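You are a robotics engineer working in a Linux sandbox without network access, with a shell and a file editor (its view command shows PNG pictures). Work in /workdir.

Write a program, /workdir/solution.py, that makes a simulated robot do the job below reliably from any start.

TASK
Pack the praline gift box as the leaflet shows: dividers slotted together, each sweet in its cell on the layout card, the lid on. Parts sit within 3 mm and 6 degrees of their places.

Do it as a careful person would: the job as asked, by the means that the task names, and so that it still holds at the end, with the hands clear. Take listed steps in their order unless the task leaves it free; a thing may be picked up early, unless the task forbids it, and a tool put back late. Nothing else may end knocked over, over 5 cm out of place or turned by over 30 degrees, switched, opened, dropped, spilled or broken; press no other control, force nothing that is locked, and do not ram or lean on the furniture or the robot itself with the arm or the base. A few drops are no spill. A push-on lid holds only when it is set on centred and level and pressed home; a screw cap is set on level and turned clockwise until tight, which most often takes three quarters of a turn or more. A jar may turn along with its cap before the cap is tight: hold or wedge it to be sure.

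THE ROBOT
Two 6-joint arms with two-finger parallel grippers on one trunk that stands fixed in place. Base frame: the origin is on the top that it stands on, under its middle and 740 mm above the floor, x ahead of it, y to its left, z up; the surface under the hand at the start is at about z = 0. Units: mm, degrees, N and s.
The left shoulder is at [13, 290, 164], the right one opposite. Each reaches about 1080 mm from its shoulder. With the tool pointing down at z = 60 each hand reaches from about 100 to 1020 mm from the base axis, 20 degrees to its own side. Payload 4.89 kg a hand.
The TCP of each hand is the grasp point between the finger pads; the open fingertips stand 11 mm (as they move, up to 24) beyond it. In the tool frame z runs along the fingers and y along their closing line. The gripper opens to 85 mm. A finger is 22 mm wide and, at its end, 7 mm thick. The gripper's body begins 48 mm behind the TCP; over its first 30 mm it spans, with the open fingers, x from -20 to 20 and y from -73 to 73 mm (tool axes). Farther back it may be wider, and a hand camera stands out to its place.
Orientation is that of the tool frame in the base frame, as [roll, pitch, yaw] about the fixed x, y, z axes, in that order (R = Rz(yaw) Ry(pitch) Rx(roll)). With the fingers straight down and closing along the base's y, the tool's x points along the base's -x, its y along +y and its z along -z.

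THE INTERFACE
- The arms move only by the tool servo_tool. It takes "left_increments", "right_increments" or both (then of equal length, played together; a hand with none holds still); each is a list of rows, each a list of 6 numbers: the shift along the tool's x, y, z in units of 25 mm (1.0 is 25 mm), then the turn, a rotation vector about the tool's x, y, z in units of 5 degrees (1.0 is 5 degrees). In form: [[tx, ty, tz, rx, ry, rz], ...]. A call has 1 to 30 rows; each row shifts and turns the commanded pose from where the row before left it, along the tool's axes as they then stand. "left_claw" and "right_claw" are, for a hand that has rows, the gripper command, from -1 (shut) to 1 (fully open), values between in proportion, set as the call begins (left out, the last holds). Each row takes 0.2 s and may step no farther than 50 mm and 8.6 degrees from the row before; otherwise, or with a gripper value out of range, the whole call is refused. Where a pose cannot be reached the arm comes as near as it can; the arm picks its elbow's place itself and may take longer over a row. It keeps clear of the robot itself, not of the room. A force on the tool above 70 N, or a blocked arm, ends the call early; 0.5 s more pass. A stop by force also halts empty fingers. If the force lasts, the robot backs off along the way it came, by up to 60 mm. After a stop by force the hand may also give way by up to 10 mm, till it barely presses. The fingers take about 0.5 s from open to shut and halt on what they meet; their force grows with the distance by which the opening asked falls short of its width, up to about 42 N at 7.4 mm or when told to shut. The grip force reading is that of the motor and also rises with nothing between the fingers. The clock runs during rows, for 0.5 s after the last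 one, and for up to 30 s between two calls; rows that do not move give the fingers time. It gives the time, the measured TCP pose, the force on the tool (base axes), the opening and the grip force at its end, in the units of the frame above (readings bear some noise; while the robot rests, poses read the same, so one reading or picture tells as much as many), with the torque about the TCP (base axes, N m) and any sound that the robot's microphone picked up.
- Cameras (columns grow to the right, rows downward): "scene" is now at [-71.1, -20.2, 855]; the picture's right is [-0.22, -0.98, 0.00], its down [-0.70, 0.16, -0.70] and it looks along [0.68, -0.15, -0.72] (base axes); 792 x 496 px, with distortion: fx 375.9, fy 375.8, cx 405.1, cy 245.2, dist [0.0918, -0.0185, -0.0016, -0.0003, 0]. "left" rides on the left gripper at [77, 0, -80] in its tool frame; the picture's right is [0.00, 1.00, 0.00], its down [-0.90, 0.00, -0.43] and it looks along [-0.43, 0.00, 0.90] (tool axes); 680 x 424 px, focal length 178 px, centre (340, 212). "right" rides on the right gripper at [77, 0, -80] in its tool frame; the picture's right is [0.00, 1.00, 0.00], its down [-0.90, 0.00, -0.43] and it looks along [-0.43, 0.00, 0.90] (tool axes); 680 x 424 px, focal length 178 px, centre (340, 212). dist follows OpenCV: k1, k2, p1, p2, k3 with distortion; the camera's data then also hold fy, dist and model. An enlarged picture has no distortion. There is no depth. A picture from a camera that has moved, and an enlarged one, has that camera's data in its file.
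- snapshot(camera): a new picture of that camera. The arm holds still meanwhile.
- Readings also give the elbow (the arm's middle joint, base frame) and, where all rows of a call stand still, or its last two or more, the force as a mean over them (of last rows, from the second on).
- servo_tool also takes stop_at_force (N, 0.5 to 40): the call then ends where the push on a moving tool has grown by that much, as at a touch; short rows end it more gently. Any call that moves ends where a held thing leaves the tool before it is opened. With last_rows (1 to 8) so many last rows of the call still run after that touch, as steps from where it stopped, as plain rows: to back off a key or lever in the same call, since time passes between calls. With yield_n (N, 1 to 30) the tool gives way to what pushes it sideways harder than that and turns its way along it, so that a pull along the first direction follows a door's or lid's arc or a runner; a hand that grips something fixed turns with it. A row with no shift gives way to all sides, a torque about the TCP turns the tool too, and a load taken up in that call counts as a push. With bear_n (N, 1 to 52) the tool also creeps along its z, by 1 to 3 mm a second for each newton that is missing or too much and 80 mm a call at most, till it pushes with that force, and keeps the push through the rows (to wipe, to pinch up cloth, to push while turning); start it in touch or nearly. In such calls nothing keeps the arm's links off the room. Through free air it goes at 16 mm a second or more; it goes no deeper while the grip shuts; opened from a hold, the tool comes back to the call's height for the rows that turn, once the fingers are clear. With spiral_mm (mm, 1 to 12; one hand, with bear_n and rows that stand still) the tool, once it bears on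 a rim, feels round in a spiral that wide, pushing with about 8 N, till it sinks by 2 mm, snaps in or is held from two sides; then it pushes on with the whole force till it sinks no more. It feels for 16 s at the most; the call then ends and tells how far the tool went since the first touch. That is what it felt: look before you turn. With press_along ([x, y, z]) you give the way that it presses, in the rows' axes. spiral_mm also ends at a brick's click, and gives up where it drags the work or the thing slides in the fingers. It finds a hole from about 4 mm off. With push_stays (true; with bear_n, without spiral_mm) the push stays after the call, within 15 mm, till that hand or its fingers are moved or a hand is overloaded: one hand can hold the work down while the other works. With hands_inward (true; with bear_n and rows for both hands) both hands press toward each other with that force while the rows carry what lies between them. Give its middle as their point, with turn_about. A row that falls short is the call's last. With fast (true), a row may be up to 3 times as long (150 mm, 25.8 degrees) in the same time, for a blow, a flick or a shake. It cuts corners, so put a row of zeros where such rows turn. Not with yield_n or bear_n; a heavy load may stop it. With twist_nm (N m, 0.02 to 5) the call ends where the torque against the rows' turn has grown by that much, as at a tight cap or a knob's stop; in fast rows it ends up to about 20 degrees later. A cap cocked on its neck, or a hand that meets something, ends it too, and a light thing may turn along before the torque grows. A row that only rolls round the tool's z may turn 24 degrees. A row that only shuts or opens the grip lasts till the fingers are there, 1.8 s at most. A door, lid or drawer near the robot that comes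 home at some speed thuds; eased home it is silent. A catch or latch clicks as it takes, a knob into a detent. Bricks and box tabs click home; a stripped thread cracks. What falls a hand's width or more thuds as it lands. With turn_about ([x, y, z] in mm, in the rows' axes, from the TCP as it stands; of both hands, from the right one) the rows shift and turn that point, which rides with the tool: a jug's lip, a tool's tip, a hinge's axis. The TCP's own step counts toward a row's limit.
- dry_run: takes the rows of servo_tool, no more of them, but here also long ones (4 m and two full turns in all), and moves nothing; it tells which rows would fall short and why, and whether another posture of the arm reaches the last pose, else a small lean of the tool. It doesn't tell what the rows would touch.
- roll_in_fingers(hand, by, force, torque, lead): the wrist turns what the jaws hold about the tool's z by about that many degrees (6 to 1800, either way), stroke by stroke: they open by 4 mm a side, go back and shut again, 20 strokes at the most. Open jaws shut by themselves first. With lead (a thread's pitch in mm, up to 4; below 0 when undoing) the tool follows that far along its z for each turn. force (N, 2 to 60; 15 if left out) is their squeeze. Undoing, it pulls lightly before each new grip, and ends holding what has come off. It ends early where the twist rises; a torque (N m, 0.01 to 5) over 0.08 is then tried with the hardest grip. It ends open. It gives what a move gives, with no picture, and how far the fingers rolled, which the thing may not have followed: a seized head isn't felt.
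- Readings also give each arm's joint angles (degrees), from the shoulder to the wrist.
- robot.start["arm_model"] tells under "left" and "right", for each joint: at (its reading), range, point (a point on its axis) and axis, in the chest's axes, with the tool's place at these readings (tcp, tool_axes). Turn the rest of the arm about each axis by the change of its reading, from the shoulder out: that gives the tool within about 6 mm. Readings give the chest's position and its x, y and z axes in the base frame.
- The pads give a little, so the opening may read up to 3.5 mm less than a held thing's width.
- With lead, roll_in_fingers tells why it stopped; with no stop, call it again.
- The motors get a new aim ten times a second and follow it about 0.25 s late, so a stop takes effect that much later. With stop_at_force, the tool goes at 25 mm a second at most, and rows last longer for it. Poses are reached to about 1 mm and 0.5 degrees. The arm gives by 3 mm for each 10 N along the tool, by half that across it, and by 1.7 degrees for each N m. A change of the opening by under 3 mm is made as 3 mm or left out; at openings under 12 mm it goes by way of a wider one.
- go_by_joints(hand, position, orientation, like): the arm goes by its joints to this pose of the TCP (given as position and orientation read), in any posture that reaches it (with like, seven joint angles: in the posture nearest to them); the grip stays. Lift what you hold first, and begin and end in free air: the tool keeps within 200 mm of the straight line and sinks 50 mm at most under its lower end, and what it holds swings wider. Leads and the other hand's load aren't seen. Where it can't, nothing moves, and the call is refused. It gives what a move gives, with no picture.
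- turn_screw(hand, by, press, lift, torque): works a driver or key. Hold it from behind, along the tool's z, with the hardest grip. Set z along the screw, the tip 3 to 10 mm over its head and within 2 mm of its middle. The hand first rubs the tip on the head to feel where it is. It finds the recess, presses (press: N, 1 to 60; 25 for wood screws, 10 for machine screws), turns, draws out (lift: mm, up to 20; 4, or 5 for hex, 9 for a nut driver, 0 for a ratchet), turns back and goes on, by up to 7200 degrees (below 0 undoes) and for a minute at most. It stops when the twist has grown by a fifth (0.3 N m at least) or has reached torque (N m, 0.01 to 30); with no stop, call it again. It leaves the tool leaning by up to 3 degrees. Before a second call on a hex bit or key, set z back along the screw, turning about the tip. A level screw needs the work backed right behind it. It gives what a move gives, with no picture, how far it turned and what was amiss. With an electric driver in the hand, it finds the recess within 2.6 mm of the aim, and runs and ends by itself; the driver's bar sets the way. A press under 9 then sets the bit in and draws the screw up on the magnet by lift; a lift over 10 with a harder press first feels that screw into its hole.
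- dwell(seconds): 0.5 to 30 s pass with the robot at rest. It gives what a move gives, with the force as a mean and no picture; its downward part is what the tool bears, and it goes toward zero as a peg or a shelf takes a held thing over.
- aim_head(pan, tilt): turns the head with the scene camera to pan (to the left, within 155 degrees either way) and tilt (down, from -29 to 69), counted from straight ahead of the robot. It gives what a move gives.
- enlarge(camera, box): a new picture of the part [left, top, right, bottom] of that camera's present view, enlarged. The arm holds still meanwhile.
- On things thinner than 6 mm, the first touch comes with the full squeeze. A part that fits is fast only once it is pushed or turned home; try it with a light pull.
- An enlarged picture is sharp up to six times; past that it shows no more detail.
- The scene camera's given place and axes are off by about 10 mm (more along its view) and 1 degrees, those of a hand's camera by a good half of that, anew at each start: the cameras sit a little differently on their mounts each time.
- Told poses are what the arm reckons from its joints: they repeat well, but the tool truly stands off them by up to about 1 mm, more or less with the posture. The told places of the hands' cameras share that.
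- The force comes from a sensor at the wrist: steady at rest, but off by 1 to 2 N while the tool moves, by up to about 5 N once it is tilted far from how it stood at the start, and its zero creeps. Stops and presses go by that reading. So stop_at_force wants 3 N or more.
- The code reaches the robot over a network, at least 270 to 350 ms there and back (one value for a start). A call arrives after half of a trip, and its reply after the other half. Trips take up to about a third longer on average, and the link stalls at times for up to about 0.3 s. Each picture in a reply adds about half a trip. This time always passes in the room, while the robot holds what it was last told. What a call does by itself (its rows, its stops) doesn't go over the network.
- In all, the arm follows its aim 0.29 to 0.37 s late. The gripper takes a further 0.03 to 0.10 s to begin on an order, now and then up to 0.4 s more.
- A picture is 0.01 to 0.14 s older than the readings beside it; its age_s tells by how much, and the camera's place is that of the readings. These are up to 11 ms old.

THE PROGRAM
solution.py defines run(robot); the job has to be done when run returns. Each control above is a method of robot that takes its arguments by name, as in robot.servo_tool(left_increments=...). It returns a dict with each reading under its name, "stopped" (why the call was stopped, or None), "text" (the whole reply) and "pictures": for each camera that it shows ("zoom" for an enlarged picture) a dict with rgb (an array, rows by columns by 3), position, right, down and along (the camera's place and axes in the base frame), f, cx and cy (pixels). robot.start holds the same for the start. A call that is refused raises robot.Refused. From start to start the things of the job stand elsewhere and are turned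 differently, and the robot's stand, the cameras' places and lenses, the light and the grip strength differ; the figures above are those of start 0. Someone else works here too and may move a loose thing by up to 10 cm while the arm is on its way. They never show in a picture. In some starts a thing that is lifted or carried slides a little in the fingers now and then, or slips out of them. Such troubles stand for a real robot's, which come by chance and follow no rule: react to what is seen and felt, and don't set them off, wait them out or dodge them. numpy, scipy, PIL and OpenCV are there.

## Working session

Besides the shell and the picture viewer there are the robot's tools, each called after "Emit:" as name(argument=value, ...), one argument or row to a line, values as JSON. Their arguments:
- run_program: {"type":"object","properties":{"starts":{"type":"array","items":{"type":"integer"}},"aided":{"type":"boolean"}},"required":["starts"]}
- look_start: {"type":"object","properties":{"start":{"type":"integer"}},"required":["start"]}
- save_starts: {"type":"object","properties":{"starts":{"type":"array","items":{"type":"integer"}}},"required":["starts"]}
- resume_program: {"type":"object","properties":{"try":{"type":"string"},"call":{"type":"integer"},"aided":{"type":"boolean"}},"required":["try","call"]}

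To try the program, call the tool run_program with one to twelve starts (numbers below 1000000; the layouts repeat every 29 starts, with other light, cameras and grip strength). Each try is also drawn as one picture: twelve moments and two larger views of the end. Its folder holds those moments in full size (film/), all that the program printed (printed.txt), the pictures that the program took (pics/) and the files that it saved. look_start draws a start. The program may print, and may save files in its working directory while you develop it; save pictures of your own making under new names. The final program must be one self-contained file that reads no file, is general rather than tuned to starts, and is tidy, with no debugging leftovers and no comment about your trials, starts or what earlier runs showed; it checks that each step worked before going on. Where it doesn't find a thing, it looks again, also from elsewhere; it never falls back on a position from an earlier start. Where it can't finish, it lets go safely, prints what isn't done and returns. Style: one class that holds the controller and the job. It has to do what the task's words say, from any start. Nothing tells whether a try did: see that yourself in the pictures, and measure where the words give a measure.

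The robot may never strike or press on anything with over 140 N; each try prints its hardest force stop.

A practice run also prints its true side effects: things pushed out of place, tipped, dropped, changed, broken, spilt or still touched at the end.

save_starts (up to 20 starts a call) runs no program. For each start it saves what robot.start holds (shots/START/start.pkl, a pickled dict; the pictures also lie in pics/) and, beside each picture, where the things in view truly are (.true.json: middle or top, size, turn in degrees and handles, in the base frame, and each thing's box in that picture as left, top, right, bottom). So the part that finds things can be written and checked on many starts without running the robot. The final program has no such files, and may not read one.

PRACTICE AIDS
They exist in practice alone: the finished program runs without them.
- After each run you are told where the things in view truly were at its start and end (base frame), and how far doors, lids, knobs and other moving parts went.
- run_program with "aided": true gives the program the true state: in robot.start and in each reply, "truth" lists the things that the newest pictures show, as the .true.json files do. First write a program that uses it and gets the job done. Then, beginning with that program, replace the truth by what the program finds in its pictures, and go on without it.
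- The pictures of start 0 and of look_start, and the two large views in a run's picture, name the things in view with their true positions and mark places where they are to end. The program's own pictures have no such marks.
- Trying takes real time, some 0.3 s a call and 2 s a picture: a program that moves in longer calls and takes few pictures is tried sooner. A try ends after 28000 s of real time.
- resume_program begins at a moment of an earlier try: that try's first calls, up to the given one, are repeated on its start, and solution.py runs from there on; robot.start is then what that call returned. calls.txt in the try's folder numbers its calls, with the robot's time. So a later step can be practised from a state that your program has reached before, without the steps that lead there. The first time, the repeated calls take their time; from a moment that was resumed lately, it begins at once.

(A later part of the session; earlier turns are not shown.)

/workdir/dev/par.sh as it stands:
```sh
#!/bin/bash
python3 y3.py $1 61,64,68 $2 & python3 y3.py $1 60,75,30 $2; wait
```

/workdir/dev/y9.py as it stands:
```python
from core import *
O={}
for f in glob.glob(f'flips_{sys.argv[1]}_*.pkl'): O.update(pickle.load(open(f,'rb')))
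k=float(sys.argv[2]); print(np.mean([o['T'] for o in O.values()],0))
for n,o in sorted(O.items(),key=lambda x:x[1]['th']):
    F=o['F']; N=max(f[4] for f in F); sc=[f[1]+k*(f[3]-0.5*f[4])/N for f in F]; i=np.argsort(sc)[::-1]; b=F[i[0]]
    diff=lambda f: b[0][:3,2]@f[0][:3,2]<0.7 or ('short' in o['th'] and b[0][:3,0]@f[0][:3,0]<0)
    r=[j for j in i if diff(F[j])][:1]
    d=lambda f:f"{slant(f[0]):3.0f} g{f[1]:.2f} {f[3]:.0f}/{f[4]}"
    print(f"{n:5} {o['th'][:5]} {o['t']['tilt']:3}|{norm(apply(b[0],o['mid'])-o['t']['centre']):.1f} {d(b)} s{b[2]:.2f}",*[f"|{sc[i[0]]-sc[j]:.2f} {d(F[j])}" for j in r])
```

View /workdir/dev/a.png

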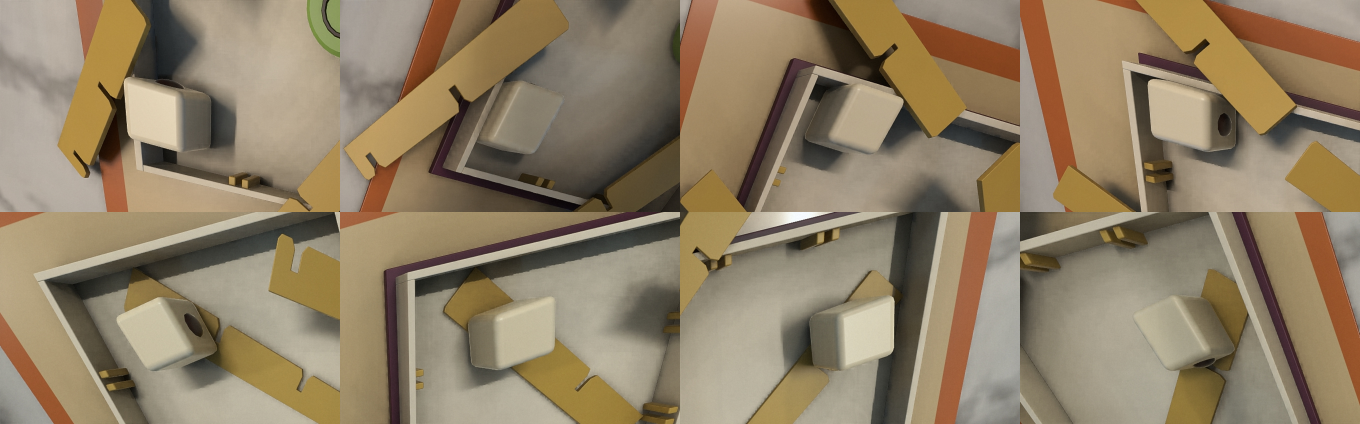

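```bash
cd /workdir
ls -t dev/*.py | head -20 | tr '\n' ' '; grep -l "turn(\[0, 75" dev/*.py; cat $(grep -l "turn(\[0, 75" dev/*.py | xargs ls -t | head -1); cat runs/046*/printed.txt | cut -c1-200 | tail -30
```

```text
dev/y10.py dev/y9.py dev/y3.py dev/e1.py dev/pinch.py dev/y8.py dev/y7.py dev/y6.py dev/y5.py dev/y4.py dev/ed.py dev/core.py dev/y2.py dev/drop.py dev/mkres.py dev/off.py dev/y1.py dev/res.py dev/p2.py dev/w8.py # NOTES (dev)
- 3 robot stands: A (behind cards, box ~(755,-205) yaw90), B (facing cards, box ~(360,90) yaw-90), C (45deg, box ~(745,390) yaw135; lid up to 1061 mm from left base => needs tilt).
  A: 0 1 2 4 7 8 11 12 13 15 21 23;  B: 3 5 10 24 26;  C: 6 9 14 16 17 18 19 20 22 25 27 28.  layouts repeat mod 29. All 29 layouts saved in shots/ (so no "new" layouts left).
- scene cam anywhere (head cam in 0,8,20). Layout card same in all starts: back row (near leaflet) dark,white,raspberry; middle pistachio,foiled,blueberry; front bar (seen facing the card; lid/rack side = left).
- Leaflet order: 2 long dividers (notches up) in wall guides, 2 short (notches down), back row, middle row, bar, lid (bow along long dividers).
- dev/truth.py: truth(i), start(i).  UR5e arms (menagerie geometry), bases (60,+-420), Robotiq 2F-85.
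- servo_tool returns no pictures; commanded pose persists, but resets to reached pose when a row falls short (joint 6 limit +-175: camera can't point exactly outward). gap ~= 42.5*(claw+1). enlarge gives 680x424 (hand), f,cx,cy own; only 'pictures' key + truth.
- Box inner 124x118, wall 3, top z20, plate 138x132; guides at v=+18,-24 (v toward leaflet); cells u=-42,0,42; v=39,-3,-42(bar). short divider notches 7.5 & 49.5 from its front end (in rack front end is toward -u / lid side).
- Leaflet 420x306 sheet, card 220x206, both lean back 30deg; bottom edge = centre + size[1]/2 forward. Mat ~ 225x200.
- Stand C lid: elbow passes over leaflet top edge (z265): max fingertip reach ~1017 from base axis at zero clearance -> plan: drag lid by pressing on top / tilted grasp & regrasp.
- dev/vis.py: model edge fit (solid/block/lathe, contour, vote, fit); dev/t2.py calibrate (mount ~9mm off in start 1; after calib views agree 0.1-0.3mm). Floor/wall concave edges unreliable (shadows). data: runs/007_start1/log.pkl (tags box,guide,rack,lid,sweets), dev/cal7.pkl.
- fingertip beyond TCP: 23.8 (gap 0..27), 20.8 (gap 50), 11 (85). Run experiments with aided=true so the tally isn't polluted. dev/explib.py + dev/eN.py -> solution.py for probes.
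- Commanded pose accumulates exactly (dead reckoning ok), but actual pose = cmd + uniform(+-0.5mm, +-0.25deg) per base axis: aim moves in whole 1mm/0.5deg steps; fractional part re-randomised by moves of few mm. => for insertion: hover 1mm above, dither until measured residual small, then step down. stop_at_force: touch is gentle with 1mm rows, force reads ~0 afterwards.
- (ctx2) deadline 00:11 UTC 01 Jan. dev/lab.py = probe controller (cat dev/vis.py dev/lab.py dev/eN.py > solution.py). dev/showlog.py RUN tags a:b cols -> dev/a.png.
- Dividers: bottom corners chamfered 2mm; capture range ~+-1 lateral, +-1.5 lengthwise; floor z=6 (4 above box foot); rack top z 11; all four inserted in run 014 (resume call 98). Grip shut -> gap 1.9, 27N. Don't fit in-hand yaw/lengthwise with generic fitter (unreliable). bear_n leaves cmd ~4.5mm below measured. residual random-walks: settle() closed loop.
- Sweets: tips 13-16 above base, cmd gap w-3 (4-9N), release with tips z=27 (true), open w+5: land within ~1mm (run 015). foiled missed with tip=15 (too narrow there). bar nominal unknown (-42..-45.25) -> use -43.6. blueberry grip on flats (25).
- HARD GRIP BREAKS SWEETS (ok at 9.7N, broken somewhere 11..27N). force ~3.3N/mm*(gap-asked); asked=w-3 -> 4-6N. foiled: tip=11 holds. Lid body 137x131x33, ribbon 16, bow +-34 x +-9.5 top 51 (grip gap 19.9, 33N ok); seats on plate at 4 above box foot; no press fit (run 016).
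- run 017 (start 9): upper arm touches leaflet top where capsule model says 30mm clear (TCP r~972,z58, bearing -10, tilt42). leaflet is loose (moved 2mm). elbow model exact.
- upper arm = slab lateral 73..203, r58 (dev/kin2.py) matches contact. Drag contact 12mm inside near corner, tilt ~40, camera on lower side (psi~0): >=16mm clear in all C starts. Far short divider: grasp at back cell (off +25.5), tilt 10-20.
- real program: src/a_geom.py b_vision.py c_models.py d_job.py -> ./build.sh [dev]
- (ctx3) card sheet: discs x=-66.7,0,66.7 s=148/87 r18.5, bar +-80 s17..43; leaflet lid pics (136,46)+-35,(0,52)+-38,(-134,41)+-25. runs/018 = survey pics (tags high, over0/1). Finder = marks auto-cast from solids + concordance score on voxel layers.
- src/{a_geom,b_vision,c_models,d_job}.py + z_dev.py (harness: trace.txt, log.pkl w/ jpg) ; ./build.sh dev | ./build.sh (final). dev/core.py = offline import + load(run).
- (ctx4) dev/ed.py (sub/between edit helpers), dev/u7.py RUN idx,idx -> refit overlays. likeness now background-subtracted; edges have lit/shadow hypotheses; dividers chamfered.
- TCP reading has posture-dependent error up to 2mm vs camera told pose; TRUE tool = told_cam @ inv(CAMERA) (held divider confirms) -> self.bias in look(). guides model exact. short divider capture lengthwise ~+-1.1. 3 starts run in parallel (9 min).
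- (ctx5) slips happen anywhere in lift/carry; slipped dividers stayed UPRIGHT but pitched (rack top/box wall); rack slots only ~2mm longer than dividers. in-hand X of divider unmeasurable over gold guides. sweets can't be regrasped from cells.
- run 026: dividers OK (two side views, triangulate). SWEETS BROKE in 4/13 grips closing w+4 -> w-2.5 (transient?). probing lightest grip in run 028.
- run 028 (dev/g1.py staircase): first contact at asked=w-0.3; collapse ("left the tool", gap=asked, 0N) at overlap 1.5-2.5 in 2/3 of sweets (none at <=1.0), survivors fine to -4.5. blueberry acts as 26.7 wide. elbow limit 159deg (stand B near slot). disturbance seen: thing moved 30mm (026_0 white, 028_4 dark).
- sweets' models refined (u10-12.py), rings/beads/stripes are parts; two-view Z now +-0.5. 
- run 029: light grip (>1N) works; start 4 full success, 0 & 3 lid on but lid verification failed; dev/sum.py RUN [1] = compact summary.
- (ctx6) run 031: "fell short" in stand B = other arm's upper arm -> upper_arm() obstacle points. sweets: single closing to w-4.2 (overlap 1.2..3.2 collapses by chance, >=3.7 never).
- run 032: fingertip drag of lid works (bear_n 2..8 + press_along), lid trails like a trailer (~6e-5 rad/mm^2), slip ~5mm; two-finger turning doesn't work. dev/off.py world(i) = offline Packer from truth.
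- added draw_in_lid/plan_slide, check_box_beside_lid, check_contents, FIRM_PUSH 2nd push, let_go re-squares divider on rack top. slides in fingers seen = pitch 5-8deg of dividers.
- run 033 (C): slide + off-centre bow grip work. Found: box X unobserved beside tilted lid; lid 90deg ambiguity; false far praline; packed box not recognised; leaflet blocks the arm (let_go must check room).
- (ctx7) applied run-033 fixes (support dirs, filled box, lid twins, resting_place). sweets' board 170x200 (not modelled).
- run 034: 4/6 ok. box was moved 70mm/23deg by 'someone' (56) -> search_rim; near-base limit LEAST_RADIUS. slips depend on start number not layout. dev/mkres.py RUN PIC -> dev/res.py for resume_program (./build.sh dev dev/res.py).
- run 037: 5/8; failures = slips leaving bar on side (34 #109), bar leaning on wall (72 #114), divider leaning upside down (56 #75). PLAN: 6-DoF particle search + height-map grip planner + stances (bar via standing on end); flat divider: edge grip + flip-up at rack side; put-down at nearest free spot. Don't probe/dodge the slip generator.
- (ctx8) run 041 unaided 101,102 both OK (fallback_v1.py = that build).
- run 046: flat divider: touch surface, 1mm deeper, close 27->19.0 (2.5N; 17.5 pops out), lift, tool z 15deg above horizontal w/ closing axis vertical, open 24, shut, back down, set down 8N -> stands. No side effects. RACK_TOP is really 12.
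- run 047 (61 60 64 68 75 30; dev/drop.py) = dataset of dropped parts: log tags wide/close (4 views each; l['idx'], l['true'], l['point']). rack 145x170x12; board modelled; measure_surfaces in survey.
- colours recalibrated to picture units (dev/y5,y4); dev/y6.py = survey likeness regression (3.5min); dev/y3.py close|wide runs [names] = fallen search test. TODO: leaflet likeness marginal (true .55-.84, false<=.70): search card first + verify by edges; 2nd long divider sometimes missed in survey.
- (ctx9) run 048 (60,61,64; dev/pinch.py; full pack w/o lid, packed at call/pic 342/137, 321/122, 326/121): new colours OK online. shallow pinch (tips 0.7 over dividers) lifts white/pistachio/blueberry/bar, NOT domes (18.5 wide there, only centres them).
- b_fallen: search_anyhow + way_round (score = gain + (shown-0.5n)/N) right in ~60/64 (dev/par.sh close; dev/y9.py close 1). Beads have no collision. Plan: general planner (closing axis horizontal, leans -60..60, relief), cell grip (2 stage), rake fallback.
dropped [761.0, -412.0, 13.0] 89.0 tilt 90 [12.0, 14.0] 30.0 0.0 [0.2, -0.6, -0.1]
touch 12.312845655985136 12.313435255186448 [-0.8, -0.1, 2.5]
19 grip 19.7 2.5 [0.6, -0.2, 3.0]
lifted [760.0, -412.0, 31.0] 89.0 tilt 90 [30.0, 33.0] 19.7 2.1 [-0.6, 0.1, -0.6]
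room (np.float64(42.115160482209546), 150, 0) [[ 0.22 -0.13  0.97]
 [-0.84  0.48  0.26]]
up [462.0, -318.0, 306.0] -120.0 tilt 15 [295.0, 316.0] 19.7 2.0 [2.0, -3.9, 0.7]
opened [468.0, -321.0, 292.0] -114.0 tilt 106 [286.0, 297.0] 24.5 0.1 [1.9, -3.5, 0.6]
shut [471.0, -322.0, 303.0] -114.0 tilt 105 [298.0, 308.0] 1.9 32.7 [1.9, -3.7, 0.4]
down [760.0, -414.0, 343.0] 89.0 tilt 8 [327.0, 359.0] 1.9 33.2 [-0.3, 0.0, -0.6]
[-2.5   0.48 13.3 ]
stood [748.0, -415.0, 22.0] 89.0 tilt 0 [12.0, 32.0] 19.9 0.0 [-0.2, -0.5, -0.4]
```

```bash
cd /workdir && cat dev/p2.py | cut -c1-260
```

```text
def probe(d):
    th=d.dividers[2]; d.cur=th.name
    for _ in range(3):
        try: d.pick(th,d.locate(th)); break
        except Trouble as e: print(e); d.let_go()
    spot=th.home@flat(0,0,6); spot=spot@flat(0,22*np.sign(apply(inv(spot),d.rack.pose[:3,3])[1]),0)
    d.travel(raised(spot,15)@inv(th.in_hand)); d.go(raised(spot,8)@frame(rotation=turn([25,0,0]))@inv(th.in_hand),5); d.release(30)
    th.pose=spot; t=tr(d,th.name,spot[:3,3],'dropped')
    e=d.box.pose[:3,3]-tp_(d)
    for asked,deep in ((19,1),(18.5,1.5),(19.3,1.5),(17,2.5),(0,2)):
        yaw=yaw_of(d.aim)+wrap(t['yaw']-yaw_of(d.aim),180); x,y=np.array(t['centre'][:2])+e[:2]
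        z=touch(d,x,y,yaw,27,20); d.move([raised(d.aim,-deep)]*3); print('touch',z,d.fingertips(d.pose()),d.reading('force'))
        d.grip(asked); print(asked,'grip',d.reading('finger_gap'),d.reading('grip_force'),d.reading('force'))
        try: d.rise(20,4)
        except Trouble as ex: print(ex)
        t=tr(d,th.name,spot[:3,3],'lifted')
        if t['centre'][2]>20: break
    else: return
    d.rise(300,20); low=d.aim; best=None
    for b in range(0,360,15):
        for s in (0,180):
            T=flat(480,-330,300,b)@frame(rotation=turn([0,75,0]))@flat(0,0,0,90+s)
            W=sweep(d.hand,low,T,20); r=clearance(d.hand,W,d.obstacles()).min(); a=posture(d.hand,T[None]); sing=abs(T[:3,2]@a.inward[0])
            if sing<0.8 and (best is None or r>best[0]): best=(r,b,s,W,T)
    print('room',best[:3],best[4][:3,1:3].T); d.move(best[3]); tr(d,th.name,d.fingertips(d.aim)*0+d.aim[:3,3],'up')
    d.follow([d.aim]*5,24); tr(d,th.name,d.aim[:3,3],'opened')
    d.follow([d.aim]*5,0); tr(d,th.name,d.aim[:3,3],'shut')
    d.go(low,20); t=tr(d,th.name,d.aim[:3,3],'down'); print(apply(inv(d.pose()),t['centre']))
    d.go(hold(*spot[:2,3],35,yaw_of(d.aim)),20); d.lower(30,1,8); d.release(20); tr(d,th.name,spot[:3,3],'stood')
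def tp_(d):
    d.look(d.points([d.box])); return np.array(d.truth['gift box'][0]['centre'])
```

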